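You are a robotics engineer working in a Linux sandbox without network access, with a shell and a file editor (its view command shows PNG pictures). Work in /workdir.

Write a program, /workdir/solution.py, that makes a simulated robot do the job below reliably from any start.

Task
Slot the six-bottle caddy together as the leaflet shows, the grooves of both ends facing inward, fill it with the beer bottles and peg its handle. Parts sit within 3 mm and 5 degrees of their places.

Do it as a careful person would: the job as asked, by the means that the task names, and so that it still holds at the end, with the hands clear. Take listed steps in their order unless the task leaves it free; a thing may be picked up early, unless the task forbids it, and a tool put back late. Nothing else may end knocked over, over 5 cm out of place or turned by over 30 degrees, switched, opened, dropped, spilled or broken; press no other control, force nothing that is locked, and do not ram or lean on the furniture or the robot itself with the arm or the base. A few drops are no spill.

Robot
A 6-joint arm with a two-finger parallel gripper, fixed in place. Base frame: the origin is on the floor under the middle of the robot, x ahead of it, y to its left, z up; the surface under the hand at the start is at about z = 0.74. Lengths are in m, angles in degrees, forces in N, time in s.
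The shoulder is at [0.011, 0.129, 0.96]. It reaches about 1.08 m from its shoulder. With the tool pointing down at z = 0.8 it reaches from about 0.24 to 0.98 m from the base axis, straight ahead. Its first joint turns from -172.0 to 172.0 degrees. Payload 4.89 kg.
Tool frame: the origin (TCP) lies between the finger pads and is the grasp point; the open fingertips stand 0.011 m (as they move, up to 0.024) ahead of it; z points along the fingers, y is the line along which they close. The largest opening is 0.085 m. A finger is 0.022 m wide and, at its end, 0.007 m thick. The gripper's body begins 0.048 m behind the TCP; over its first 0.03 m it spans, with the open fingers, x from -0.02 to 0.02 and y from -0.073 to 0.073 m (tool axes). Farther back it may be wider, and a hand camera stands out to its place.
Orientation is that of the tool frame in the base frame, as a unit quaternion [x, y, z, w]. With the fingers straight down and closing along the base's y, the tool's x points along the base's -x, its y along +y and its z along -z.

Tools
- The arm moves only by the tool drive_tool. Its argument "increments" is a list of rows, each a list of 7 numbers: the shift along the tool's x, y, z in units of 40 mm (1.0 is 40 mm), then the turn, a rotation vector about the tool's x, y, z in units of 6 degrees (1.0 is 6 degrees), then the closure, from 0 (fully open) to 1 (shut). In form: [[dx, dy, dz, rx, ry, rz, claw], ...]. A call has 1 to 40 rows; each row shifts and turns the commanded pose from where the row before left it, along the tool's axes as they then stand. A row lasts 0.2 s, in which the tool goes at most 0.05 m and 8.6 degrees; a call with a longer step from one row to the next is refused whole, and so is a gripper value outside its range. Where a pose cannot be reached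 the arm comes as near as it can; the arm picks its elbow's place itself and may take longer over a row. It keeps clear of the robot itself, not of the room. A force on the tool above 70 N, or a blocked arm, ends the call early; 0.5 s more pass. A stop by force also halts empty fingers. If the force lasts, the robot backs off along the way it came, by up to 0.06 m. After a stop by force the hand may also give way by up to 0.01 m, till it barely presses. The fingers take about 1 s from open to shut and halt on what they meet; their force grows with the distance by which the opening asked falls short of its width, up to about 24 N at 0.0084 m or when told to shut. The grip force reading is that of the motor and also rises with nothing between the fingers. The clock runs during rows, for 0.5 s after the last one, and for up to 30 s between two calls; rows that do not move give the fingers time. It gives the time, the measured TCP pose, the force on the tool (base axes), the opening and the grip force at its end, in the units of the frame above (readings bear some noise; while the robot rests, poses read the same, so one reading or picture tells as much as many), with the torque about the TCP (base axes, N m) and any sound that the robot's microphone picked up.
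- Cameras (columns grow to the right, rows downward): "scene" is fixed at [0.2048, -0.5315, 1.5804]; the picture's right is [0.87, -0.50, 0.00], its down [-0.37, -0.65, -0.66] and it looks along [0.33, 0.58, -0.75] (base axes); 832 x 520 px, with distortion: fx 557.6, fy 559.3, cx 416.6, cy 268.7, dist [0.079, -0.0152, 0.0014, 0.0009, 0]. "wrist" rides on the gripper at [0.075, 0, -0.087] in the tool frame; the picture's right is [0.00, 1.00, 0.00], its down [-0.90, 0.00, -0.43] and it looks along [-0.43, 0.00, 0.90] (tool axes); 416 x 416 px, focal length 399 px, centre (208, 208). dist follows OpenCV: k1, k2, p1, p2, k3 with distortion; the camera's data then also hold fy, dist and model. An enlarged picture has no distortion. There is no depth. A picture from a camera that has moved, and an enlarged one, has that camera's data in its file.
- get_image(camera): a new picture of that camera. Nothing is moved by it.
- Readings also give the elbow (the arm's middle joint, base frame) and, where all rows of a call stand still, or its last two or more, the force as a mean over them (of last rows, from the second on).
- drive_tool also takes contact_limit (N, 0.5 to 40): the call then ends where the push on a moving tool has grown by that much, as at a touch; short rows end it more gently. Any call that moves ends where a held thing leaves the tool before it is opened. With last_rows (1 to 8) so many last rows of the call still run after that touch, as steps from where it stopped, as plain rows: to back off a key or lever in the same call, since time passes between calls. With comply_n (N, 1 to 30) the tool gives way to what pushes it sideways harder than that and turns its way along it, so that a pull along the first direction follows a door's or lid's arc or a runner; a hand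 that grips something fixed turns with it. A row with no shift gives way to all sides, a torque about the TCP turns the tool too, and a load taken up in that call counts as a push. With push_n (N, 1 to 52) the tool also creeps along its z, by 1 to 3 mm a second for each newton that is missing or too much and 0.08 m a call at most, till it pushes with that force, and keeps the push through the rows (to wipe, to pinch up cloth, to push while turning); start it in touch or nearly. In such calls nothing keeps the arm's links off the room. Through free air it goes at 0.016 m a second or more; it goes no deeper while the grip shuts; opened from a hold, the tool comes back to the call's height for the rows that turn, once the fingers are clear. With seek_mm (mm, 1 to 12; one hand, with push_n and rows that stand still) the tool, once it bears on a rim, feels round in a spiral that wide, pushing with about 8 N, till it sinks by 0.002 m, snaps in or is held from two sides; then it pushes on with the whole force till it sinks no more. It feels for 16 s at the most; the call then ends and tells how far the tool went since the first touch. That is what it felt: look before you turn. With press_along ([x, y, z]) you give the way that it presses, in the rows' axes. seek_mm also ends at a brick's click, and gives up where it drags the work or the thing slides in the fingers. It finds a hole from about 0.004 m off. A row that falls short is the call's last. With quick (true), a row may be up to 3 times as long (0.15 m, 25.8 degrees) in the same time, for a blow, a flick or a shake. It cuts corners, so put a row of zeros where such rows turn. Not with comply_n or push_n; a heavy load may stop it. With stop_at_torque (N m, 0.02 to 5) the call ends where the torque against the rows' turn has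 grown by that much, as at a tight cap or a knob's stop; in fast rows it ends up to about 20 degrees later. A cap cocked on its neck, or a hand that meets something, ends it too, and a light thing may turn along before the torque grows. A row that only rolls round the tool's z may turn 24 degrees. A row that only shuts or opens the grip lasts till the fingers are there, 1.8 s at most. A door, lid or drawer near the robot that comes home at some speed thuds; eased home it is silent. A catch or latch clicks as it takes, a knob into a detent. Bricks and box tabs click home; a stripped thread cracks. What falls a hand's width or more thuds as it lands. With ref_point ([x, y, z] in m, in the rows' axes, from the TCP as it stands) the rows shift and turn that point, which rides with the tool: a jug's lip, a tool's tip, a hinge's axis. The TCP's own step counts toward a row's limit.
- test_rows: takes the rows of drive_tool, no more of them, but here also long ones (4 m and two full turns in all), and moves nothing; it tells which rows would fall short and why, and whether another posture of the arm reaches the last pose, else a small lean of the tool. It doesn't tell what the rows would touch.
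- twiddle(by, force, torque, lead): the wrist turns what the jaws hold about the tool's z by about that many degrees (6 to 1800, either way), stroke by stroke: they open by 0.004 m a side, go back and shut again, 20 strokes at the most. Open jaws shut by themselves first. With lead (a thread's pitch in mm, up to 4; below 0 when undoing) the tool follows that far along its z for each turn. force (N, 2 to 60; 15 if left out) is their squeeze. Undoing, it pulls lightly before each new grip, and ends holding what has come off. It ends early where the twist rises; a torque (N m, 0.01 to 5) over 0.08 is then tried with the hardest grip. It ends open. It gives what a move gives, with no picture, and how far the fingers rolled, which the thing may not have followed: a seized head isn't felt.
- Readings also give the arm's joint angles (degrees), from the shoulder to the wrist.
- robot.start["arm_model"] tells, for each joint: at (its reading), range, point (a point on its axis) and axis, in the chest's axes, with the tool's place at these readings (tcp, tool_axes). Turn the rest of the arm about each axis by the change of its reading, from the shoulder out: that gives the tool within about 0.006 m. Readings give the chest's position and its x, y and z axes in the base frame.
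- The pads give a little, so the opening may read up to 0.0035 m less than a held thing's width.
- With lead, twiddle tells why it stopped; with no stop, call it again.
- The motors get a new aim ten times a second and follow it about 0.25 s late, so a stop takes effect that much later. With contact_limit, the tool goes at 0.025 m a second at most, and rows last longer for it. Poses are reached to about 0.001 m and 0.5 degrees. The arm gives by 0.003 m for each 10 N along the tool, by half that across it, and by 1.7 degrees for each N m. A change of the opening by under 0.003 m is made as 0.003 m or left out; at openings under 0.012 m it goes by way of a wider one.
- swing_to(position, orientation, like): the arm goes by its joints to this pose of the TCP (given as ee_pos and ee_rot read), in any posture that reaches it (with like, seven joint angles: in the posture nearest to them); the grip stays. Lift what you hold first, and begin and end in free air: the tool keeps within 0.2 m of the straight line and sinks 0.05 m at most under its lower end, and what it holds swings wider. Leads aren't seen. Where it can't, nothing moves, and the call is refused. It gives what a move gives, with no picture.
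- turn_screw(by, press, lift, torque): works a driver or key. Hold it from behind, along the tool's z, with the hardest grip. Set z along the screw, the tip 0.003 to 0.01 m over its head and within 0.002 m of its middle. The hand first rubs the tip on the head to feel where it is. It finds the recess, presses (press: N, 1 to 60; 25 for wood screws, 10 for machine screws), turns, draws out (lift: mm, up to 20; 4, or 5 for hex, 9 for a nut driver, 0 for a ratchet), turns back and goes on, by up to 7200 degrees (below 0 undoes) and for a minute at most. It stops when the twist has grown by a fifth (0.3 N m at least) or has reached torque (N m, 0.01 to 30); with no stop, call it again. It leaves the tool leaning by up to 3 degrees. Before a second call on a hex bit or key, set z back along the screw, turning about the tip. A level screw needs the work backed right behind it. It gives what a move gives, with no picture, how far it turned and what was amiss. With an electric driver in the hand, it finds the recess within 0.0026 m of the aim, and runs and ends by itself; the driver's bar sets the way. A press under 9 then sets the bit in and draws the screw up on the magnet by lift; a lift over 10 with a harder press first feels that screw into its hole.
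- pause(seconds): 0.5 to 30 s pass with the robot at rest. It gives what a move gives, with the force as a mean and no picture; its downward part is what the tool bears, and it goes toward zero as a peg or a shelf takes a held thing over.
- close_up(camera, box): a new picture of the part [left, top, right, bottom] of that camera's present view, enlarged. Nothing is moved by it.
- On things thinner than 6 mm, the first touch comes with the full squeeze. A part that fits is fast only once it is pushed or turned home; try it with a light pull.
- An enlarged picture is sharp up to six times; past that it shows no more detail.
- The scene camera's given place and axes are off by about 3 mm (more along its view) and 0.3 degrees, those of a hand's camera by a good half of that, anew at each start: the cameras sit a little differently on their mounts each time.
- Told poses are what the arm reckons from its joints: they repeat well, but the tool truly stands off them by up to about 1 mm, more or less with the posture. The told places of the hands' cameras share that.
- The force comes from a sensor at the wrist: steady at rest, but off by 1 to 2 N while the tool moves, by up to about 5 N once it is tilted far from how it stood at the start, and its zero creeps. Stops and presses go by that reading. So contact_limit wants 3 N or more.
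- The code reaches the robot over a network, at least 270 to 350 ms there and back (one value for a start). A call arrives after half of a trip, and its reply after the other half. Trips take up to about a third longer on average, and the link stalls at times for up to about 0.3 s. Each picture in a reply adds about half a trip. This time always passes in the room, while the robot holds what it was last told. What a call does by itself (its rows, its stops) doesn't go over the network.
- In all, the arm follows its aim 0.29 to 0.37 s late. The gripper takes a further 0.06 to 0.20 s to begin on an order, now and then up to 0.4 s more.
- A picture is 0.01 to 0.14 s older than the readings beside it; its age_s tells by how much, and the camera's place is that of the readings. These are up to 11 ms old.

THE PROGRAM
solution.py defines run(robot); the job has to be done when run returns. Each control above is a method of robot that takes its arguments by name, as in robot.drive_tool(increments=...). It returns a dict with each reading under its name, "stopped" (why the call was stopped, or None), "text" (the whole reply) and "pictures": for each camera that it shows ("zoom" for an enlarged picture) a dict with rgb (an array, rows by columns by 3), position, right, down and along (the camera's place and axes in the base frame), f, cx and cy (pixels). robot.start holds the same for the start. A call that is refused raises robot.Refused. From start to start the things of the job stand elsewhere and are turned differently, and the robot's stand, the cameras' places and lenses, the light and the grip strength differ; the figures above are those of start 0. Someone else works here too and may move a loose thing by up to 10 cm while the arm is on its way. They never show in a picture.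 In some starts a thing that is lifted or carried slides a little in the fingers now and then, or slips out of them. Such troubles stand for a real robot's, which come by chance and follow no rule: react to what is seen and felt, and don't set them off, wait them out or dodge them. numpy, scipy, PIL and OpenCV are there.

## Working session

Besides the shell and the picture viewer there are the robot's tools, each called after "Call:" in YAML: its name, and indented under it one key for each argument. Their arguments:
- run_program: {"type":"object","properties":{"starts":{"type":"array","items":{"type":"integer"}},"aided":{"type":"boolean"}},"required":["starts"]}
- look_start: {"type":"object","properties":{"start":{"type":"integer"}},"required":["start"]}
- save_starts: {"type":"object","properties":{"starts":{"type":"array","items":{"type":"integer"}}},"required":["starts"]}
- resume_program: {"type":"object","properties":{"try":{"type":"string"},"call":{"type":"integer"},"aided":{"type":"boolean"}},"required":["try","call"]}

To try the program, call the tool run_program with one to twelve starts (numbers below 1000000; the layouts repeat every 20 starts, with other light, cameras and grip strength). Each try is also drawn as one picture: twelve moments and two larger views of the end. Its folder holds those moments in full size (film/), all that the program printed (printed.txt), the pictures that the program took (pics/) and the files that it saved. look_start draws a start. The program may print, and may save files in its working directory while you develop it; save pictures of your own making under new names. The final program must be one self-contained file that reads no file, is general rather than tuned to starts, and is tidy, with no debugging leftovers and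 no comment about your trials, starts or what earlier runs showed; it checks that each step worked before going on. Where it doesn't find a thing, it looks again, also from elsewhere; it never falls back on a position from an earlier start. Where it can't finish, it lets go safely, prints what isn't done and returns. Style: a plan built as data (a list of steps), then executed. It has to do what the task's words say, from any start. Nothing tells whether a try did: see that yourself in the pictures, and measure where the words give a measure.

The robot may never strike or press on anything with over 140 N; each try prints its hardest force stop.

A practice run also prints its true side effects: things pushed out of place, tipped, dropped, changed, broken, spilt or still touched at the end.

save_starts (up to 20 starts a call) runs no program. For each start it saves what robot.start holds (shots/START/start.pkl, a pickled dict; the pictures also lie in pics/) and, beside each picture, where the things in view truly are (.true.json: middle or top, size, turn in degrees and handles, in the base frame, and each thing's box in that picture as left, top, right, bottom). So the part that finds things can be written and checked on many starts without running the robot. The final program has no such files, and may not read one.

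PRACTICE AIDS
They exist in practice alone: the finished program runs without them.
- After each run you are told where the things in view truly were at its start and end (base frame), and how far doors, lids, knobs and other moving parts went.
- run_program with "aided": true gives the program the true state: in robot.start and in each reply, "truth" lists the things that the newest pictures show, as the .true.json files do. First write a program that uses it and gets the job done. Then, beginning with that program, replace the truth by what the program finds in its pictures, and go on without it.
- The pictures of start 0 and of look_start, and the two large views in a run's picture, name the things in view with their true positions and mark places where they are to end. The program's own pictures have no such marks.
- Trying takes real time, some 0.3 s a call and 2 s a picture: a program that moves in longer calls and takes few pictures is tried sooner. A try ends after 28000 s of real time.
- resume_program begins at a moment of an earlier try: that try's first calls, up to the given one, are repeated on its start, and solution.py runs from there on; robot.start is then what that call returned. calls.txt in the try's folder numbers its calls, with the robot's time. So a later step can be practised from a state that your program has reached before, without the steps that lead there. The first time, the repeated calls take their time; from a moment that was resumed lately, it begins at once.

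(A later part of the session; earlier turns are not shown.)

View /workdir/shots/0/pics/000_scene.png

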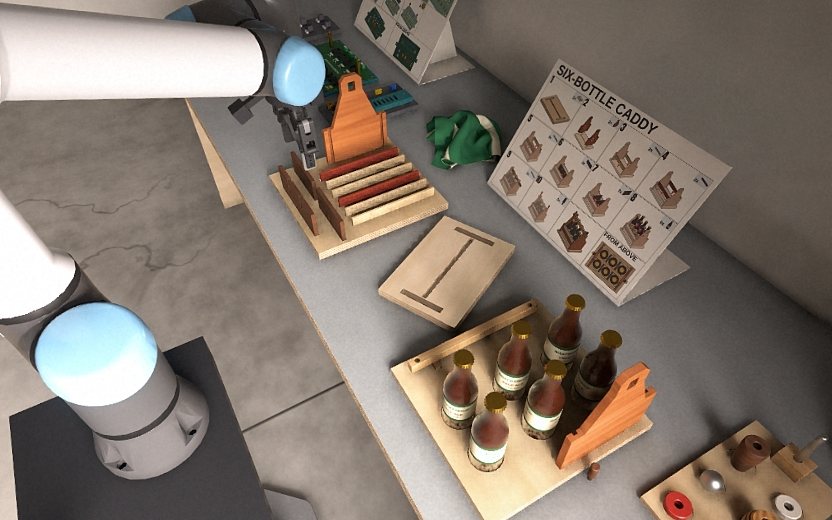

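```bash
cd /workdir; mkdir -p view; python3 -c "
from PIL import Image, ImageDraw
for g in range(5):
    M=Image.new('RGB',(1664,1040))
    for i in range(4):
        s=g*4+i
        im=Image.open(f'shots/{s}/pics/000_scene.png').convert('RGB')
        ImageDraw.Draw(im).text((5,5),str(s),fill=(255,0,0))
        M.paste(im,((i%2)*832,(i//2)*520))
    M.save(f'view/m{g}.png')
"
python3 - <<'E'
import json,pickle
for s in range(20):
    t=json.load(open(f'/workdir/shots/{s}/pics/000_scene.true.json'))
    d=pickle.load(open(f'/workdir/shots/{s}/start.pkl','rb'))
    print('---',s,d['ee_pos'],d['pictures']['scene']['position'],d['pictures']['scene']['along'],d['pictures']['scene']['f'],d['chest position'],d['pictures']['wrist']['f'], d['pictures']['wrist'].get('dist'))
    for th in t['things']:
        print('   ',th['name'],th['centre'],th['size'],th['yaw'],th['tilt'],th['foot_top_z'],[k for k in th if k not in('name','centre','size','yaw','tilt','foot_top_z','box')])
E
```

```text
--- 0 [0.4298, 0.2838, 0.9863] [ 0.2048 -0.5315  1.5804] [ 0.3312  0.5765 -0.747 ] 557.6 [-0.0002, 0.0001, 0.9601] 399.2 None
    caddy floor [0.628, 0.085, 0.749] [0.246, 0.17, 0.018] -153.0 0 [0.74, 0.758] []
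    caddy end [0.632, 0.508, 0.854] [0.012, 0.158, 0.218] -90.0 0 [0.745, 0.963] []
    handle peg [0.591, -0.368, 0.762] [0.013, 0.013, 0.044] 30.0 0 [0.74, 0.783] []
    caddy end [0.632, -0.336, 0.854] [0.012, 0.158, 0.218] 90.0 0 [0.745, 0.963] []
    maple slat [0.614, 0.424, 0.765] [0.201, 0.006, 0.028] 0.0 0 [0.751, 0.779] []
    maple slat [0.614, 0.322, 0.765] [0.201, 0.006, 0.028] 0.0 0 [0.751, 0.779] []
    red slat [0.614, 0.458, 0.765] [0.201, 0.006, 0.028] 0.0 0 [0.751, 0.779] []
    red slat [0.614, 0.356, 0.765] [0.201, 0.006, 0.028] 0.0 0 [0.751, 0.779] []
    maple slat [0.614, 0.288, 0.765] [0.201, 0.006, 0.028] 0.0 0 [0.751, 0.779] []
    maple slat [0.614, 0.39, 0.765] [0.201, 0.006, 0.028] 0.0 0 [0.751, 0.779] []
    long divider [0.435, 0.39, 0.784] [0.186, 0.009, 0.066] -90.0 0 [0.751, 0.817] []
    short divider [0.479, 0.463, 0.781] [0.123, 0.009, 0.06] -90.0 0 [0.751, 0.811] []
    short divider [0.479, 0.317, 0.781] [0.123, 0.009, 0.06] -90.0 0 [0.751, 0.811] []
    small beer bottle [0.472, -0.192, 0.837] [0.052, 0.052, 0.166] -150.0 0 [0.754, 0.92] []
    small beer bottle [0.572, -0.192, 0.837] [0.052, 0.052, 0.166] -125.0 0 [0.754, 0.92] []
    small beer bottle [0.672, -0.192, 0.837] [0.052, 0.052, 0.166] -100.0 0 [0.754, 0.92] []
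--- 1 [0.5587, -0.1702, 0.9927] [0.5168 1.079  1.9202] [ 0.1562 -0.6141 -0.7736] 694.4 [-0.0002, -0.0001, 0.9601] 399.2 None
    caddy floor [0.765, 0.198, 0.749] [0.246, 0.17, 0.018] -171.0 0 [0.74, 0.758] []
    caddy end [0.782, 0.608, 0.854] [0.012, 0.158, 0.218] -90.0 0 [0.745, 0.963] []
    handle peg [0.672, -0.032, 0.766] [0.013, 0.013, 0.044] 90.0 0 [0.744, 0.788] []
    caddy end [0.782, -0.236, 0.854] [0.012, 0.158, 0.218] 90.0 0 [0.745, 0.963] []
    handle peg [0.772, -0.032, 0.766] [0.013, 0.013, 0.044] 90.0 0 [0.744, 0.788] []
    maple slat [0.764, 0.524, 0.765] [0.201, 0.006, 0.028] 0.0 0 [0.751, 0.779] []
    maple slat [0.764, 0.422, 0.765] [0.201, 0.006, 0.028] 0.0 0 [0.751, 0.779] []
    red slat [0.764, 0.558, 0.765] [0.201, 0.006, 0.028] 0.0 0 [0.751, 0.779] []
    red slat [0.764, 0.456, 0.765] [0.201, 0.006, 0.028] 0.0 0 [0.751, 0.779] []
    maple slat [0.764, 0.388, 0.765] [0.201, 0.006, 0.028] 0.0 0 [0.751, 0.779] []
    maple slat [0.764, 0.49, 0.765] [0.201, 0.006, 0.028] 0.0 0 [0.751, 0.779] []
    long divider [0.585, 0.49, 0.784] [0.186, 0.009, 0.066] -90.0 0 [0.751, 0.817] []
    short divider [0.629, 0.563, 0.781] [0.123, 0.009, 0.06] -90.0 0 [0.751, 0.811] []
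    short divider [0.629, 0.417, 0.781] [0.123, 0.009, 0.06] -90.0 0 [0.751, 0.811] []
    small beer bottle [0.622, -0.092, 0.837] [0.052, 0.052, 0.166] -150.0 0 [0.754, 0.92] []
    small beer bottle [0.722, -0.092, 0.837] [0.052, 0.052, 0.166] -125.0 0 [0.754, 0.92] []
--- 2 [0.5597, -0.0287, 1.0581] [0.0096 0.628  1.3788] [ 0.6437 -0.5082 -0.5722] 646.2 [0.0, -0.0001, 0.96] 399.2 None
    caddy floor [0.706, 0.08, 0.749] [0.246, 0.17, 0.018] -87.0 0 [0.74, 0.758] []
    caddy end [0.688, 0.504, 0.854] [0.012, 0.158, 0.218] -96.0 0 [0.745, 0.963] []
    handle peg [0.551, -0.148, 0.766] [0.013, 0.013, 0.044] 92.0 0 [0.744, 0.788] []
    caddy end [0.668, -0.348, 0.854] [0.012, 0.158, 0.218] 92.0 0 [0.745, 0.963] []
    handle peg [0.65, -0.145, 0.766] [0.013, 0.013, 0.044] 92.0 0 [0.744, 0.788] []
    maple slat [0.661, 0.423, 0.765] [0.201, 0.006, 0.028] -6.0 0 [0.751, 0.779] []
    maple slat [0.65, 0.321, 0.765] [0.201, 0.006, 0.028] -6.0 0 [0.751, 0.779] []
    red slat [0.665, 0.456, 0.765] [0.201, 0.006, 0.028] -6.0 0 [0.751, 0.779] []
    red slat [0.653, 0.355, 0.765] [0.201, 0.006, 0.028] -6.0 0 [0.751, 0.779] []
    maple slat [0.646, 0.287, 0.765] [0.201, 0.006, 0.028] -6.0 0 [0.751, 0.779] []
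    maple slat [0.657, 0.389, 0.765] [0.201, 0.006, 0.028] -6.0 0 [0.751, 0.779] []
    long divider [0.479, 0.409, 0.784] [0.186, 0.009, 0.066] -96.0 0 [0.751, 0.817] []
    short divider [0.531, 0.476, 0.781] [0.123, 0.009, 0.06] -96.0 0 [0.751, 0.811] []
    short divider [0.515, 0.331, 0.781] [0.123, 0.009, 0.06] -96.0 0 [0.751, 0.811] []
    small beer bottle [0.503, -0.21, 0.837] [0.052, 0.052, 0.166] -148.0 0 [0.754, 0.92] []
    small beer bottle [0.603, -0.207, 0.837] [0.052, 0.052, 0.166] -123.0 0 [0.754, 0.92] []
--- 3 [0.3556, 0.408, 0.9855] [0.4983 0.9552 1.4188] [ 0.0842 -0.8121 -0.5775] 561.5 [-0.0001, -0.0, 0.9601] 399.2 None
    caddy floor [0.653, 0.07, 0.749] [0.246, 0.17, 0.018] -164.0 0 [0.74, 0.758] []
    caddy end [0.704, 0.507, 0.854] [0.012, 0.158, 0.218] -94.0 0 [0.745, 0.963] []
    handle peg [0.572, -0.14, 0.766] [0.013, 0.013, 0.044] 92.0 0 [0.744, 0.788] []
    caddy end [0.688, -0.34, 0.854] [0.012, 0.158, 0.218] 92.0 0 [0.745, 0.963] []
    handle peg [0.672, -0.137, 0.766] [0.013, 0.013, 0.044] 92.0 0 [0.744, 0.788] []
    maple slat [0.68, 0.425, 0.765] [0.201, 0.006, 0.028] -4.0 0 [0.751, 0.779] []
    maple slat [0.673, 0.323, 0.765] [0.201, 0.006, 0.028] -4.0 0 [0.751, 0.779] []
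    red slat [0.683, 0.458, 0.765] [0.201, 0.006, 0.028] -4.0 0 [0.751, 0.779] []
    red slat [0.675, 0.357, 0.765] [0.201, 0.006, 0.028] -4.0 0 [0.751, 0.779] []
    maple slat [0.67, 0.289, 0.765] [0.201, 0.006, 0.028] -4.0 0 [0.751, 0.779] []
    maple slat [0.678, 0.391, 0.765] [0.201, 0.006, 0.028] -4.0 0 [0.751, 0.779] []
    long divider [0.499, 0.403, 0.784] [0.186, 0.009, 0.066] -94.0 0 [0.751, 0.817] []
    short divider [0.548, 0.473, 0.781] [0.123, 0.009, 0.06] -94.0 0 [0.751, 0.811] []
    short divider [0.538, 0.327, 0.781] [0.123, 0.009, 0.06] -94.0 0 [0.751, 0.811] []
    small beer bottle [0.524, -0.201, 0.837] [0.052, 0.052, 0.166] -148.0 0 [0.754, 0.92] []
    small beer bottle [0.624, -0.198, 0.837] [0.052, 0.052, 0.166] -123.0 0 [0.754, 0.92] []
--- 4 [0.5066, 0.3491, 1.0325] [ 0.342  -0.3843  1.7192] [ 0.371   0.3889 -0.8433] 525.3 [0.0, -0.0, 0.9598] 399.2 None
    caddy floor [0.748, 0.14, 0.749] [0.246, 0.17, 0.018] -88.0 0 [0.74, 0.758] []
    caddy end [0.773, 0.559, 0.854] [0.012, 0.158, 0.218] -91.0 0 [0.745, 0.963] []
    handle peg [0.61, -0.356, 0.746] [0.013, 0.013, 0.044] 178.0 90 [0.739, 0.754] []
    caddy end [0.776, -0.299, 0.854] [0.012, 0.158, 0.218] 87.0 0 [0.745, 0.963] []
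    handle peg [0.776, -0.095, 0.766] [0.013, 0.013, 0.044] 87.0 0 [0.744, 0.788] []
    maple slat [0.754, 0.476, 0.765] [0.201, 0.006, 0.028] -1.0 0 [0.751, 0.779] []
    maple slat [0.752, 0.374, 0.765] [0.201, 0.006, 0.028] -1.0 0 [0.751, 0.779] []
    red slat [0.754, 0.51, 0.765] [0.201, 0.006, 0.028] -1.0 0 [0.751, 0.779] []
    red slat [0.753, 0.408, 0.765] [0.201, 0.006, 0.028] -1.0 0 [0.751, 0.779] []
    maple slat [0.752, 0.34, 0.765] [0.201, 0.006, 0.028] -1.0 0 [0.751, 0.779] []
    maple slat [0.753, 0.442, 0.765] [0.201, 0.006, 0.028] -1.0 0 [0.751, 0.779] []
    long divider [0.574, 0.444, 0.784] [0.186, 0.009, 0.066] -91.0 0 [0.751, 0.817] []
    short divider [0.619, 0.516, 0.781] [0.123, 0.009, 0.06] -91.0 0 [0.751, 0.811] []
    short divider [0.617, 0.37, 0.781] [0.123, 0.009, 0.06] -91.0 0 [0.751, 0.811] []
    small beer bottle [0.623, -0.147, 0.837] [0.052, 0.052, 0.166] -153.0 0 [0.754, 0.92] []
    small beer bottle [0.723, -0.152, 0.837] [0.052, 0.052, 0.166] -128.0 0 [0.754, 0.92] []
--- 5 [0.4772, -0.293, 1.0432] [0.6641 0.7103 1.7199] [ 0.0508 -0.5498 -0.8337] 488.3 [0.0001, 0.0002, 0.96] 399.2 None
    caddy floor [0.758, 0.101, 0.749] [0.246, 0.17, 0.018] 2.0 0 [0.74, 0.758] []
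    caddy end [0.82, 0.502, 0.854] [0.012, 0.158, 0.218] -95.0 0 [0.745, 0.963] []
    handle peg [0.631, -0.149, 0.766] [0.013, 0.013, 0.044] 96.0 0 [0.744, 0.788] []
    caddy end [0.762, -0.34, 0.854] [0.012, 0.158, 0.218] 96.0 0 [0.745, 0.963] []
    handle peg [0.884, -0.269, 0.762] [0.013, 0.013, 0.044] 107.0 0 [0.74, 0.783] []
    maple slat [0.794, 0.42, 0.765] [0.201, 0.006, 0.028] -5.0 0 [0.751, 0.779] []
    maple slat [0.785, 0.319, 0.765] [0.201, 0.006, 0.028] -5.0 0 [0.751, 0.779] []
    red slat [0.797, 0.454, 0.765] [0.201, 0.006, 0.028] -5.0 0 [0.751, 0.779] []
    red slat [0.788, 0.353, 0.765] [0.201, 0.006, 0.028] -5.0 0 [0.751, 0.779] []
    maple slat [0.782, 0.285, 0.765] [0.201, 0.006, 0.028] -5.0 0 [0.751, 0.779] []
    maple slat [0.791, 0.386, 0.765] [0.201, 0.006, 0.028] -5.0 0 [0.751, 0.779] []
    long divider [0.613, 0.403, 0.784] [0.186, 0.009, 0.066] -95.0 0 [0.751, 0.817] []
    short divider [0.663, 0.472, 0.781] [0.123, 0.009, 0.06] -95.0 0 [0.751, 0.811] []
    short divider [0.65, 0.326, 0.781] [0.123, 0.009, 0.06] -95.0 0 [0.751, 0.811] []
    small beer bottle [0.588, -0.214, 0.837] [0.052, 0.052, 0.166] -144.0 0 [0.754, 0.92] []
    small beer bottle [0.687, -0.203, 0.837] [0.052, 0.052, 0.166] -119.0 0 [0.754, 0.92] []
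--- 6 [0.4613, -0.006, 0.9965] [0.1308 1.4666 1.9852] [ 0.2289 -0.7402 -0.6322] 706.6 [-0.0001, 0.0001, 0.96] 399.2 None
    caddy floor [0.612, 0.131, 0.749] [0.246, 0.17, 0.018] -92.0 0 [0.74, 0.758] []
    caddy end [0.661, 0.553, 0.854] [0.012, 0.158, 0.218] -94.0 0 [0.745, 0.963] []
    handle peg [0.522, -0.082, 0.766] [0.013, 0.013, 0.044] 90.0 0 [0.744, 0.788] []
    caddy end [0.632, -0.286, 0.854] [0.012, 0.158, 0.218] 90.0 0 [0.745, 0.963] []
    maple slat [0.638, 0.47, 0.765] [0.201, 0.006, 0.028] -4.0 0 [0.751, 0.779] []
    maple slat [0.631, 0.368, 0.765] [0.201, 0.006, 0.028] -4.0 0 [0.751, 0.779] []
    red slat [0.64, 0.504, 0.765] [0.201, 0.006, 0.028] -4.0 0 [0.751, 0.779] []
    red slat [0.633, 0.402, 0.765] [0.201, 0.006, 0.028] -4.0 0 [0.751, 0.779] []
    maple slat [0.629, 0.334, 0.765] [0.201, 0.006, 0.028] -4.0 0 [0.751, 0.779] []
    maple slat [0.635, 0.436, 0.765] [0.201, 0.006, 0.028] -4.0 0 [0.751, 0.779] []
    long divider [0.457, 0.447, 0.784] [0.186, 0.009, 0.066] -94.0 0 [0.751, 0.817] []
    short divider [0.505, 0.517, 0.781] [0.123, 0.009, 0.06] -94.0 0 [0.751, 0.811] []
    short divider [0.496, 0.371, 0.781] [0.123, 0.009, 0.06] -94.0 0 [0.751, 0.811] []
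    small beer bottle [0.472, -0.142, 0.837] [0.052, 0.052, 0.166] -150.0 0 [0.754, 0.92] []
    small beer bottle [0.572, -0.142, 0.837] [0.052, 0.052, 0.166] -125.0 0 [0.754, 0.92] []
    small beer bottle [0.672, -0.142, 0.837] [0.052, 0.052, 0.166] -100.0 0 [0.754, 0.92] []
--- 7 [0.5601, -0.0253, 1.0793] [0.1657 0.7383 1.5212] [ 0.5058 -0.511  -0.695 ] 533.5 [0.0, 0.0, 0.9599] 399.2 None
    caddy floor [0.642, 0.18, 0.749] [0.246, 0.17, 0.018] -99.0 0 [0.74, 0.758] []
    caddy end [0.711, 0.601, 0.854] [0.012, 0.158, 0.218] -95.0 0 [0.745, 0.963] []
    handle peg [0.563, -0.045, 0.766] [0.013, 0.013, 0.044] 90.0 0 [0.744, 0.788] []
    caddy end [0.672, -0.249, 0.854] [0.012, 0.158, 0.218] 90.0 0 [0.745, 0.963] []
    handle peg [0.663, -0.045, 0.766] [0.013, 0.013, 0.044] 90.0 0 [0.744, 0.788] []
    maple slat [0.686, 0.519, 0.765] [0.201, 0.006, 0.028] -5.0 0 [0.751, 0.779] []
    maple slat [0.677, 0.417, 0.765] [0.201, 0.006, 0.028] -5.0 0 [0.751, 0.779] []
    red slat [0.689, 0.553, 0.765] [0.201, 0.006, 0.028] -5.0 0 [0.751, 0.779] []
    red slat [0.68, 0.451, 0.765] [0.201, 0.006, 0.028] -5.0 0 [0.751, 0.779] []
    maple slat [0.674, 0.383, 0.765] [0.201, 0.006, 0.028] -5.0 0 [0.751, 0.779] []
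    maple slat [0.683, 0.485, 0.765] [0.201, 0.006, 0.028] -5.0 0 [0.751, 0.779] []
    long divider [0.504, 0.501, 0.784] [0.186, 0.009, 0.066] -95.0 0 [0.751, 0.817] []
    short divider [0.555, 0.57, 0.781] [0.123, 0.009, 0.06] -95.0 0 [0.751, 0.811] []
    short divider [0.542, 0.424, 0.781] [0.123, 0.009, 0.06] -95.0 0 [0.751, 0.811] []
    small beer bottle [0.512, -0.105, 0.837] [0.052, 0.052, 0.166] -150.0 0 [0.754, 0.92] []
    small beer bottle [0.612, -0.105, 0.837] [0.052, 0.052, 0.166] -125.0 0 [0.754, 0.92] []
--- 8 [0.4142, 0.3482, 1.0377] [ 0.6863 -0.6314  1.5302] [ 0.048   0.6964 -0.7161] 491.1 [0.0001, 0.0001, 0.9601] 399.2 None
    caddy floor [0.705, 0.06, 0.749] [0.246, 0.17, 0.018] -169.0 0 [0.74, 0.758] []
    caddy end [0.742, 0.513, 0.854] [0.012, 0.158, 0.218] -88.0 0 [0.745, 0.963] []
    handle peg [0.637, -0.142, 0.766] [0.013, 0.013, 0.044] 89.0 0 [0.744, 0.788] []
    caddy end [0.745, -0.346, 0.854] [0.012, 0.158, 0.218] 89.0 0 [0.745, 0.963] []
    handle peg [0.737, -0.142, 0.766] [0.013, 0.013, 0.044] 89.0 0 [0.744, 0.788] []
    maple slat [0.727, 0.429, 0.765] [0.201, 0.006, 0.028] 2.0 0 [0.751, 0.779] []
    maple slat [0.731, 0.327, 0.765] [0.201, 0.006, 0.028] 2.0 0 [0.751, 0.779] []
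    red slat [0.726, 0.463, 0.765] [0.201, 0.006, 0.028] 2.0 0 [0.751, 0.779] []
    red slat [0.73, 0.361, 0.765] [0.201, 0.006, 0.028] 2.0 0 [0.751, 0.779] []
    maple slat [0.732, 0.293, 0.765] [0.201, 0.006, 0.028] 2.0 0 [0.751, 0.779] []
    maple slat [0.728, 0.395, 0.765] [0.201, 0.006, 0.028] 2.0 0 [0.751, 0.779] []
    long divider [0.55, 0.388, 0.784] [0.186, 0.009, 0.066] -88.0 0 [0.751, 0.817] []
    short divider [0.591, 0.462, 0.781] [0.123, 0.009, 0.06] -88.0 0 [0.751, 0.811] []
    short divider [0.596, 0.316, 0.781] [0.123, 0.009, 0.06] -88.0 0 [0.751, 0.811] []
    small beer bottle [0.586, -0.201, 0.837] [0.052, 0.052, 0.166] -151.0 0 [0.754, 0.92] []
    small beer bottle [0.686, -0.202, 0.837] [0.052, 0.052, 0.166] -126.0 0 [0.754, 0.92] []
--- 9 [0.561, -0.0038, 1.0302] [0.4966 0.7949 1.677 ] [ 0.2268 -0.5095 -0.8301] 447.2 [-0.0001, -0.0, 0.96] 399.2 None
    caddy floor [0.738, 0.189, 0.749] [0.246, 0.17, 0.018] -92.0 0 [0.74, 0.758] []
    caddy end [0.782, 0.608, 0.854] [0.012, 0.158, 0.218] -90.0 0 [0.745, 0.963] []
    handle peg [0.639, -0.036, 0.766] [0.013, 0.013, 0.044] 91.0 0 [0.744, 0.788] []
    caddy end [0.753, -0.238, 0.854] [0.012, 0.158, 0.218] 91.0 0 [0.745, 0.963] []
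    handle peg [0.739, -0.035, 0.766] [0.013, 0.013, 0.044] 91.0 0 [0.744, 0.788] []
    maple slat [0.764, 0.524, 0.765] [0.201, 0.006, 0.028] 0.0 0 [0.751, 0.779] []
    maple slat [0.764, 0.422, 0.765] [0.201, 0.006, 0.028] 0.0 0 [0.751, 0.779] []
    red slat [0.764, 0.558, 0.765] [0.201, 0.006, 0.028] 0.0 0 [0.751, 0.779] []
    red slat [0.764, 0.456, 0.765] [0.201, 0.006, 0.028] 0.0 0 [0.751, 0.779] []
    maple slat [0.764, 0.388, 0.765] [0.201, 0.006, 0.028] 0.0 0 [0.751, 0.779] []
    maple slat [0.764, 0.49, 0.765] [0.201, 0.006, 0.028] 0.0 0 [0.751, 0.779] []
    long divider [0.585, 0.49, 0.784] [0.186, 0.009, 0.066] -90.0 0 [0.751, 0.817] []
    short divider [0.629, 0.563, 0.781] [0.123, 0.009, 0.06] -90.0 0 [0.751, 0.811] []
    short divider [0.629, 0.417, 0.781] [0.123, 0.009, 0.06] -90.0 0 [0.751, 0.811] []
    small beer bottle [0.59, -0.097, 0.837] [0.052, 0.052, 0.166] -149.0 0 [0.754, 0.92] []
    small beer bottle [0.69, -0.095, 0.837] [0.052, 0.052, 0.166] -124.0 0 [0.754, 0.92] []
--- 10 [0.2952, 0.4364, 1.0793] [0.1696 1.1652 1.5635] [ 0.405  -0.7426 -0.5334] 706.6 [0.0001, 0.0002, 0.96] 399.2 None
    caddy floor [0.75, 0.134, 0.749] [0.246, 0.17, 0.018] -98.0 0 [0.74, 0.758] []
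    caddy end [0.732, 0.558, 0.854] [0.012, 0.158, 0.218] -90.0 0 [0.745, 0.963] []
    handle peg [0.609, -0.091, 0.766] [0.013, 0.013, 0.044] 89.0 0 [0.744, 0.788] []
    caddy end [0.716, -0.297, 0.854] [0.012, 0.158, 0.218] 89.0 0 [0.745, 0.963] []
    handle peg [0.709, -0.093, 0.766] [0.013, 0.013, 0.044] 89.0 0 [0.744, 0.788] []
    maple slat [0.714, 0.474, 0.765] [0.201, 0.006, 0.028] 0.0 0 [0.751, 0.779] []
    maple slat [0.714, 0.372, 0.765] [0.201, 0.006, 0.028] 0.0 0 [0.751, 0.779] []
    red slat [0.714, 0.508, 0.765] [0.201, 0.006, 0.028] 0.0 0 [0.751, 0.779] []
    red slat [0.714, 0.406, 0.765] [0.201, 0.006, 0.028] 0.0 0 [0.751, 0.779] []
    maple slat [0.714, 0.338, 0.765] [0.201, 0.006, 0.028] 0.0 0 [0.751, 0.779] []
    maple slat [0.714, 0.44, 0.765] [0.201, 0.006, 0.028] 0.0 0 [0.751, 0.779] []
    long divider [0.535, 0.44, 0.784] [0.186, 0.009, 0.066] -90.0 0 [0.751, 0.817] []
    short divider [0.579, 0.513, 0.781] [0.123, 0.009, 0.06] -90.0 0 [0.751, 0.811] []
    short divider [0.579, 0.367, 0.781] [0.123, 0.009, 0.06] -90.0 0 [0.751, 0.811] []
    small beer bottle [0.558, -0.151, 0.837] [0.052, 0.052, 0.166] -151.0 0 [0.754, 0.92] []
    small beer bottle [0.658, -0.152, 0.837] [0.052, 0.052, 0.166] -126.0 0 [0.754, 0.92] []
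--- 11 [0.4192, -0.2006, 1.0264] [ 0.3689 -1.0394  1.6871] [ 0.2445  0.7276 -0.6409] 685.5 [-0.0001, -0.0002, 0.9601] 399.2 None
    caddy floor [0.76, 0.034, 0.749] [0.246, 0.17, 0.018] -95.0 0 [0.74, 0.758] []
    caddy end [0.782, 0.458, 0.854] [0.012, 0.158, 0.218] -90.0 0 [0.745, 0.963] []
    handle peg [0.793, -0.413, 0.762] [0.013, 0.013, 0.044] -49.0 0 [0.74, 0.783] []
    caddy end [0.782, -0.386, 0.854] [0.012, 0.158, 0.218] 90.0 0 [0.745, 0.963] []
    handle peg [0.596, -0.447, 0.746] [0.013, 0.013, 0.044] 9.0 90 [0.739, 0.754] []
    maple slat [0.764, 0.374, 0.765] [0.201, 0.006, 0.028] 0.0 0 [0.751, 0.779] []
    maple slat [0.764, 0.272, 0.765] [0.201, 0.006, 0.028] 0.0 0 [0.751, 0.779] []
    red slat [0.764, 0.408, 0.765] [0.201, 0.006, 0.028] 0.0 0 [0.751, 0.779] []
    red slat [0.764, 0.306, 0.765] [0.201, 0.006, 0.028] 0.0 0 [0.751, 0.779] []
    maple slat [0.764, 0.238, 0.765] [0.201, 0.006, 0.028] 0.0 0 [0.751, 0.779] []
    maple slat [0.764, 0.34, 0.765] [0.201, 0.006, 0.028] 0.0 0 [0.751, 0.779] []
    long divider [0.585, 0.34, 0.784] [0.186, 0.009, 0.066] -90.0 0 [0.751, 0.817] []
    short divider [0.629, 0.413, 0.781] [0.123, 0.009, 0.06] -90.0 0 [0.751, 0.811] []
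    short divider [0.629, 0.267, 0.781] [0.123, 0.009, 0.06] -90.0 0 [0.751, 0.811] []
    small beer bottle [0.622, -0.242, 0.837] [0.052, 0.052, 0.166] -150.0 0 [0.754, 0.92] []
    small beer bottle [0.722, -0.242, 0.837] [0.052, 0.052, 0.166] -125.0 0 [0.754, 0.92] []
--- 12 [0.5606, 0.1773, 1.0315] [ 0.1984 -0.5822  1.5423] [ 0.443   0.5847 -0.6796] 645.1 [-0.0001, -0.0001, 0.96] 399.2 None
    caddy floor [0.7, 0.037, 0.749] [0.246, 0.17, 0.018] -80.0 0 [0.74, 0.758] []
    caddy end [0.732, 0.458, 0.854] [0.012, 0.158, 0.218] -90.0 0 [0.745, 0.963] []
    handle peg [0.628, -0.194, 0.766] [0.013, 0.013, 0.044] 92.0 0 [0.744, 0.788] []
    caddy end [0.744, -0.395, 0.854] [0.012, 0.158, 0.218] 92.0 0 [0.745, 0.963] []
    handle peg [0.728, -0.191, 0.766] [0.013, 0.013, 0.044] 92.0 0 [0.744, 0.788] []
    maple slat [0.714, 0.374, 0.765] [0.201, 0.006, 0.028] 0.0 0 [0.751, 0.779] []
    maple slat [0.714, 0.272, 0.765] [0.201, 0.006, 0.028] 0.0 0 [0.751, 0.779] []
    red slat [0.714, 0.408, 0.765] [0.201, 0.006, 0.028] 0.0 0 [0.751, 0.779] []
    red slat [0.714, 0.306, 0.765] [0.201, 0.006, 0.028] 0.0 0 [0.751, 0.779] []
    maple slat [0.714, 0.238, 0.765] [0.201, 0.006, 0.028] 0.0 0 [0.751, 0.779] []
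    maple slat [0.714, 0.34, 0.765] [0.201, 0.006, 0.028] 0.0 0 [0.751, 0.779] []
    long divider [0.535, 0.34, 0.784] [0.186, 0.009, 0.066] -90.0 0 [0.751, 0.817] []
    short divider [0.579, 0.413, 0.781] [0.123, 0.009, 0.06] -90.0 0 [0.751, 0.811] []
    short divider [0.579, 0.267, 0.781] [0.123, 0.009, 0.06] -90.0 0 [0.751, 0.811] []
    small beer bottle [0.58, -0.255, 0.837] [0.052, 0.052, 0.166] -148.0 0 [0.754, 0.92] []
    small beer bottle [0.68, -0.253, 0.837] [0.052, 0.052, 0.166] -123.0 0 [0.754, 0.92] []
--- 13 [0.4805, -0.1769, 0.9947] [0.1527 0.8201 1.9744] [ 0.3218 -0.4461 -0.8351] 637.7 [-0.0001, -0.0001, 0.9599] 399.2 None
    caddy floor [0.591, 0.142, 0.749] [0.246, 0.17, 0.018] -4.0 0 [0.74, 0.758] []
    caddy end [0.657, 0.549, 0.854] [0.012, 0.158, 0.218] -100.0 0 [0.745, 0.963] []
    handle peg [0.37, -0.1, 0.746] [0.013, 0.013, 0.044] -97.0 90 [0.737, 0.755] []
    caddy end [0.632, -0.286, 0.854] [0.012, 0.158, 0.218] 90.0 0 [0.745, 0.963] []
    handle peg [0.622, -0.082, 0.766] [0.013, 0.013, 0.044] 90.0 0 [0.744, 0.788] []
    maple slat [0.625, 0.469, 0.765] [0.201, 0.006, 0.028] -10.0 0 [0.751, 0.779] []
    maple slat [0.608, 0.369, 0.765] [0.201, 0.006, 0.028] -10.0 0 [0.751, 0.779] []
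    red slat [0.631, 0.503, 0.765] [0.201, 0.006, 0.028] -10.0 0 [0.751, 0.779] []
    red slat [0.614, 0.402, 0.765] [0.201, 0.006, 0.028] -10.0 0 [0.751, 0.779] []
    maple slat [0.602, 0.335, 0.765] [0.201, 0.006, 0.028] -10.0 0 [0.751, 0.779] []
    maple slat [0.619, 0.436, 0.765] [0.201, 0.006, 0.028] -10.0 0 [0.751, 0.779] []
    long divider [0.443, 0.466, 0.784] [0.186, 0.009, 0.066] -100.0 0 [0.751, 0.817] []
    short divider [0.499, 0.53, 0.781] [0.123, 0.009, 0.06] -100.0 0 [0.751, 0.811] []
    short divider [0.474, 0.386, 0.781] [0.123, 0.009, 0.06] -100.0 0 [0.751, 0.811] []
    small beer bottle [0.472, -0.142, 0.837] [0.052, 0.052, 0.166] -150.0 0 [0.754, 0.92] []
    small beer bottle [0.572, -0.142, 0.837] [0.052, 0.052, 0.166] -125.0 0 [0.754, 0.92] []
--- 14 [0.3791, -0.2391, 1.0894] [0.4418 0.9024 1.4841] [ 0.1738 -0.7317 -0.6591] 508.2 [-0.0001, -0.0, 0.9599] 399.2 None
    caddy floor [0.701, 0.119, 0.749] [0.246, 0.17, 0.018] -89.0 0 [0.74, 0.758] []
    caddy end [0.711, 0.556, 0.854] [0.012, 0.158, 0.218] -92.0 0 [0.745, 0.963] []
    handle peg [0.585, -0.098, 0.766] [0.013, 0.013, 0.044] 92.0 0 [0.744, 0.788] []
    caddy end [0.701, -0.298, 0.854] [0.012, 0.158, 0.218] 92.0 0 [0.745, 0.963] []
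    handle peg [0.685, -0.095, 0.766] [0.013, 0.013, 0.044] 92.0 0 [0.744, 0.788] []
    maple slat [0.691, 0.472, 0.765] [0.201, 0.006, 0.028] -2.0 0 [0.751, 0.779] []
    maple slat [0.688, 0.37, 0.765] [0.201, 0.006, 0.028] -2.0 0 [0.751, 0.779] []
    red slat [0.692, 0.506, 0.765] [0.201, 0.006, 0.028] -2.0 0 [0.751, 0.779] []
    red slat [0.689, 0.404, 0.765] [0.201, 0.006, 0.028] -2.0 0 [0.751, 0.779] []
    maple slat [0.687, 0.336, 0.765] [0.201, 0.006, 0.028] -2.0 0 [0.751, 0.779] []
    maple slat [0.69, 0.438, 0.765] [0.201, 0.006, 0.028] -2.0 0 [0.751, 0.779] []
    long divider [0.511, 0.443, 0.784] [0.186, 0.009, 0.066] -92.0 0 [0.751, 0.817] []
    short divider [0.557, 0.515, 0.781] [0.123, 0.009, 0.06] -92.0 0 [0.751, 0.811] []
    short divider [0.553, 0.369, 0.781] [0.123, 0.009, 0.06] -92.0 0 [0.751, 0.811] []
    small beer bottle [0.537, -0.16, 0.837] [0.052, 0.052, 0.166] -148.0 0 [0.754, 0.92] []
    small beer bottle [0.637, -0.156, 0.837] [0.052, 0.052, 0.166] -123.0 0 [0.754, 0.92] []
--- 15 [0.3715, 0.403, 1.0493] [0.4297 0.7243 1.5526] [ 0.3166 -0.5867 -0.7453] 462.6 [-0.0002, -0.0001, 0.9599] 399.2 None
    caddy floor [0.773, 0.065, 0.749] [0.246, 0.17, 0.018] 174.0 0 [0.74, 0.758] []
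    caddy end [0.806, 0.494, 0.854] [0.012, 0.158, 0.218] -104.0 0 [0.745, 0.963] []
    handle peg [0.644, -0.144, 0.766] [0.013, 0.013, 0.044] 90.0 0 [0.744, 0.788] []
    caddy end [0.755, -0.348, 0.854] [0.012, 0.158, 0.218] 90.0 0 [0.745, 0.963] []
    handle peg [0.744, -0.144, 0.766] [0.013, 0.013, 0.044] 90.0 0 [0.744, 0.788] []
    maple slat [0.769, 0.416, 0.765] [0.201, 0.006, 0.028] -14.0 0 [0.751, 0.779] []
    maple slat [0.744, 0.317, 0.765] [0.201, 0.006, 0.028] -14.0 0 [0.751, 0.779] []
    red slat [0.777, 0.449, 0.765] [0.201, 0.006, 0.028] -14.0 0 [0.751, 0.779] []
    red slat [0.752, 0.35, 0.765] [0.201, 0.006, 0.028] -14.0 0 [0.751, 0.779] []
    maple slat [0.736, 0.284, 0.765] [0.201, 0.006, 0.028] -14.0 0 [0.751, 0.779] []
    maple slat [0.76, 0.383, 0.765] [0.201, 0.006, 0.028] -14.0 0 [0.751, 0.779] []
    long divider [0.587, 0.427, 0.784] [0.186, 0.009, 0.066] -104.0 0 [0.751, 0.817] []
    short divider [0.647, 0.487, 0.781] [0.123, 0.009, 0.06] -104.0 0 [0.751, 0.811] []
    short divider [0.612, 0.345, 0.781] [0.123, 0.009, 0.06] -104.0 0 [0.751, 0.811] []
    small beer bottle [0.595, -0.205, 0.837] [0.052, 0.052, 0.166] -150.0 0 [0.754, 0.92] []
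    small beer bottle [0.695, -0.204, 0.837] [0.052, 0.052, 0.166] -125.0 0 [0.754, 0.92] []
--- 16 [0.4277, 0.2788, 1.0871] [0.0231 1.1276 1.5315] [ 0.518  -0.6831 -0.5148] 706.6 [0.0001, 0.0001, 0.9601] 399.2 None
    caddy floor [0.71, 0.184, 0.749] [0.246, 0.17, 0.018] -93.0 0 [0.74, 0.758] []
    caddy end [0.736, 0.605, 0.854] [0.012, 0.158, 0.218] -96.0 0 [0.745, 0.963] []
    handle peg [0.607, -0.042, 0.766] [0.013, 0.013, 0.044] 91.0 0 [0.744, 0.788] []
    caddy end [0.722, -0.244, 0.854] [0.012, 0.158, 0.218] 91.0 0 [0.745, 0.963] []
    handle peg [0.707, -0.04, 0.766] [0.013, 0.013, 0.044] 91.0 0 [0.744, 0.788] []
    maple slat [0.709, 0.523, 0.765] [0.201, 0.006, 0.028] -6.0 0 [0.751, 0.779] []
    maple slat [0.699, 0.421, 0.765] [0.201, 0.006, 0.028] -6.0 0 [0.751, 0.779] []
    red slat [0.713, 0.557, 0.765] [0.201, 0.006, 0.028] -6.0 0 [0.751, 0.779] []
    red slat [0.702, 0.455, 0.765] [0.201, 0.006, 0.028] -6.0 0 [0.751, 0.779] []
    maple slat [0.695, 0.388, 0.765] [0.201, 0.006, 0.028] -6.0 0 [0.751, 0.779] []
    maple slat [0.706, 0.489, 0.765] [0.201, 0.006, 0.028] -6.0 0 [0.751, 0.779] []
    long divider [0.528, 0.508, 0.784] [0.186, 0.009, 0.066] -96.0 0 [0.751, 0.817] []
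    short divider [0.579, 0.576, 0.781] [0.123, 0.009, 0.06] -96.0 0 [0.751, 0.811] []
    short divider [0.564, 0.431, 0.781] [0.123, 0.009, 0.06] -96.0 0 [0.751, 0.811] []
    small beer bottle [0.559, -0.104, 0.837] [0.052, 0.052, 0.166] -149.0 0 [0.754, 0.92] []
    small beer bottle [0.658, -0.101, 0.837] [0.052, 0.052, 0.166] -124.0 0 [0.754, 0.92] []
--- 17 [0.4705, -0.2449, 1.0188] [0.3695 0.6919 1.6871] [ 0.2441 -0.4462 -0.861 ] 443.5 [0.0001, 0.0001, 0.9599] 399.2 None
    caddy floor [0.644, 0.192, 0.749] [0.246, 0.17, 0.018] -86.0 0 [0.74, 0.758] []
    caddy end [0.666, 0.614, 0.854] [0.012, 0.158, 0.218] -88.0 0 [0.745, 0.963] []
    handle peg [0.74, -0.15, 0.762] [0.013, 0.013, 0.044] 88.0 0 [0.74, 0.783] []
    caddy end [0.632, -0.236, 0.854] [0.012, 0.158, 0.218] 90.0 0 [0.745, 0.963] []
    handle peg [0.622, -0.032, 0.766] [0.013, 0.013, 0.044] 90.0 0 [0.744, 0.788] []
    maple slat [0.651, 0.529, 0.765] [0.201, 0.006, 0.028] 2.0 0 [0.751, 0.779] []
    maple slat [0.654, 0.427, 0.765] [0.201, 0.006, 0.028] 2.0 0 [0.751, 0.779] []
    red slat [0.65, 0.563, 0.765] [0.201, 0.006, 0.028] 2.0 0 [0.751, 0.779] []
    red slat [0.653, 0.461, 0.765] [0.201, 0.006, 0.028] 2.0 0 [0.751, 0.779] []
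    maple slat [0.655, 0.393, 0.765] [0.201, 0.006, 0.028] 2.0 0 [0.751, 0.779] []
    maple slat [0.652, 0.495, 0.765] [0.201, 0.006, 0.028] 2.0 0 [0.751, 0.779] []
    long divider [0.473, 0.489, 0.784] [0.186, 0.009, 0.066] -88.0 0 [0.751, 0.817] []
    short divider [0.515, 0.564, 0.781] [0.123, 0.009, 0.06] -88.0 0 [0.751, 0.811] []
    short divider [0.52, 0.418, 0.781] [0.123, 0.009, 0.06] -88.0 0 [0.751, 0.811] []
    small beer bottle [0.472, -0.092, 0.837] [0.052, 0.052, 0.166] -150.0 0 [0.754, 0.92] []
    small beer bottle [0.572, -0.092, 0.837] [0.052, 0.052, 0.166] -125.0 0 [0.754, 0.92] []
--- 18 [0.4244, 0.4199, 1.0237] [ 0.1134 -0.3654  1.6063] [ 0.5123  0.4401 -0.7374] 605.8 [-0.0002, -0.0001, 0.9599] 399.2 None
    caddy floor [0.7, 0.078, 0.749] [0.246, 0.17, 0.018] -173.0 0 [0.74, 0.758] []
    caddy end [0.751, 0.509, 0.854] [0.012, 0.158, 0.218] -91.0 0 [0.745, 0.963] []
    handle peg [0.598, -0.154, 0.766] [0.013, 0.013, 0.044] 97.0 0 [0.744, 0.788] []
    caddy end [0.733, -0.342, 0.854] [0.012, 0.158, 0.218] 97.0 0 [0.745, 0.963] []
    handle peg [0.697, -0.141, 0.766] [0.013, 0.013, 0.044] 97.0 0 [0.744, 0.788] []
    maple slat [0.731, 0.426, 0.765] [0.201, 0.006, 0.028] -1.0 0 [0.751, 0.779] []
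    maple slat [0.729, 0.324, 0.765] [0.201, 0.006, 0.028] -1.0 0 [0.751, 0.779] []
    red slat [0.732, 0.46, 0.765] [0.201, 0.006, 0.028] -1.0 0 [0.751, 0.779] []
    red slat [0.73, 0.358, 0.765] [0.201, 0.006, 0.028] -1.0 0 [0.751, 0.779] []
    maple slat [0.728, 0.29, 0.765] [0.201, 0.006, 0.028] -1.0 0 [0.751, 0.779] []
    maple slat [0.731, 0.392, 0.765] [0.201, 0.006, 0.028] -1.0 0 [0.751, 0.779] []
    long divider [0.552, 0.396, 0.784] [0.186, 0.009, 0.066] -91.0 0 [0.751, 0.817] []
    short divider [0.597, 0.468, 0.781] [0.123, 0.009, 0.06] -91.0 0 [0.751, 0.811] []
    short divider [0.594, 0.322, 0.781] [0.123, 0.009, 0.06] -91.0 0 [0.751, 0.811] []
    small beer bottle [0.556, -0.22, 0.837] [0.052, 0.052, 0.166] -143.0 0 [0.754, 0.92] []
    small beer bottle [0.655, -0.207, 0.837] [0.052, 0.052, 0.166] -118.0 0 [0.754, 0.92] []
--- 19 [0.3978, 0.342, 0.9982] [ 0.5392 -0.5208  1.5718] [ 0.1108  0.6316 -0.7674] 463.4 [-0.0, 0.0, 0.9599] 399.2 None
    caddy floor [0.661, 0.138, 0.749] [0.246, 0.17, 0.018] -92.0 0 [0.74, 0.758] []
    caddy end [0.679, 0.558, 0.854] [0.012, 0.158, 0.218] -90.0 0 [0.745, 0.963] []
    handle peg [0.545, -0.108, 0.766] [0.013, 0.013, 0.044] 98.0 0 [0.744, 0.788] []
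    caddy end [0.683, -0.295, 0.854] [0.012, 0.158, 0.218] 98.0 0 [0.745, 0.963] []
    handle peg [0.644, -0.094, 0.766] [0.013, 0.013, 0.044] 98.0 0 [0.744, 0.788] []
    maple slat [0.66, 0.474, 0.765] [0.201, 0.006, 0.028] 0.0 0 [0.751, 0.779] []
    maple slat [0.66, 0.372, 0.765] [0.201, 0.006, 0.028] 0.0 0 [0.751, 0.779] []
    red slat [0.66, 0.508, 0.765] [0.201, 0.006, 0.028] 0.0 0 [0.751, 0.779] []
    red slat [0.66, 0.406, 0.765] [0.201, 0.006, 0.028] 0.0 0 [0.751, 0.779] []
    maple slat [0.66, 0.338, 0.765] [0.201, 0.006, 0.028] 0.0 0 [0.751, 0.779] []
    maple slat [0.66, 0.44, 0.765] [0.201, 0.006, 0.028] 0.0 0 [0.751, 0.779] []
    long divider [0.481, 0.441, 0.784] [0.186, 0.009, 0.066] -90.0 0 [0.751, 0.817] []
    short divider [0.525, 0.514, 0.781] [0.123, 0.009, 0.06] -90.0 0 [0.751, 0.811] []
    short divider [0.525, 0.368, 0.781] [0.123, 0.009, 0.06] -90.0 0 [0.751, 0.811] []
    small beer bottle [0.504, -0.175, 0.837] [0.052, 0.052, 0.166] -142.0 0 [0.754, 0.92] []
    small beer bottle [0.603, -0.161, 0.837] [0.052, 0.052, 0.166] -117.0 0 [0.754, 0.92] []
```

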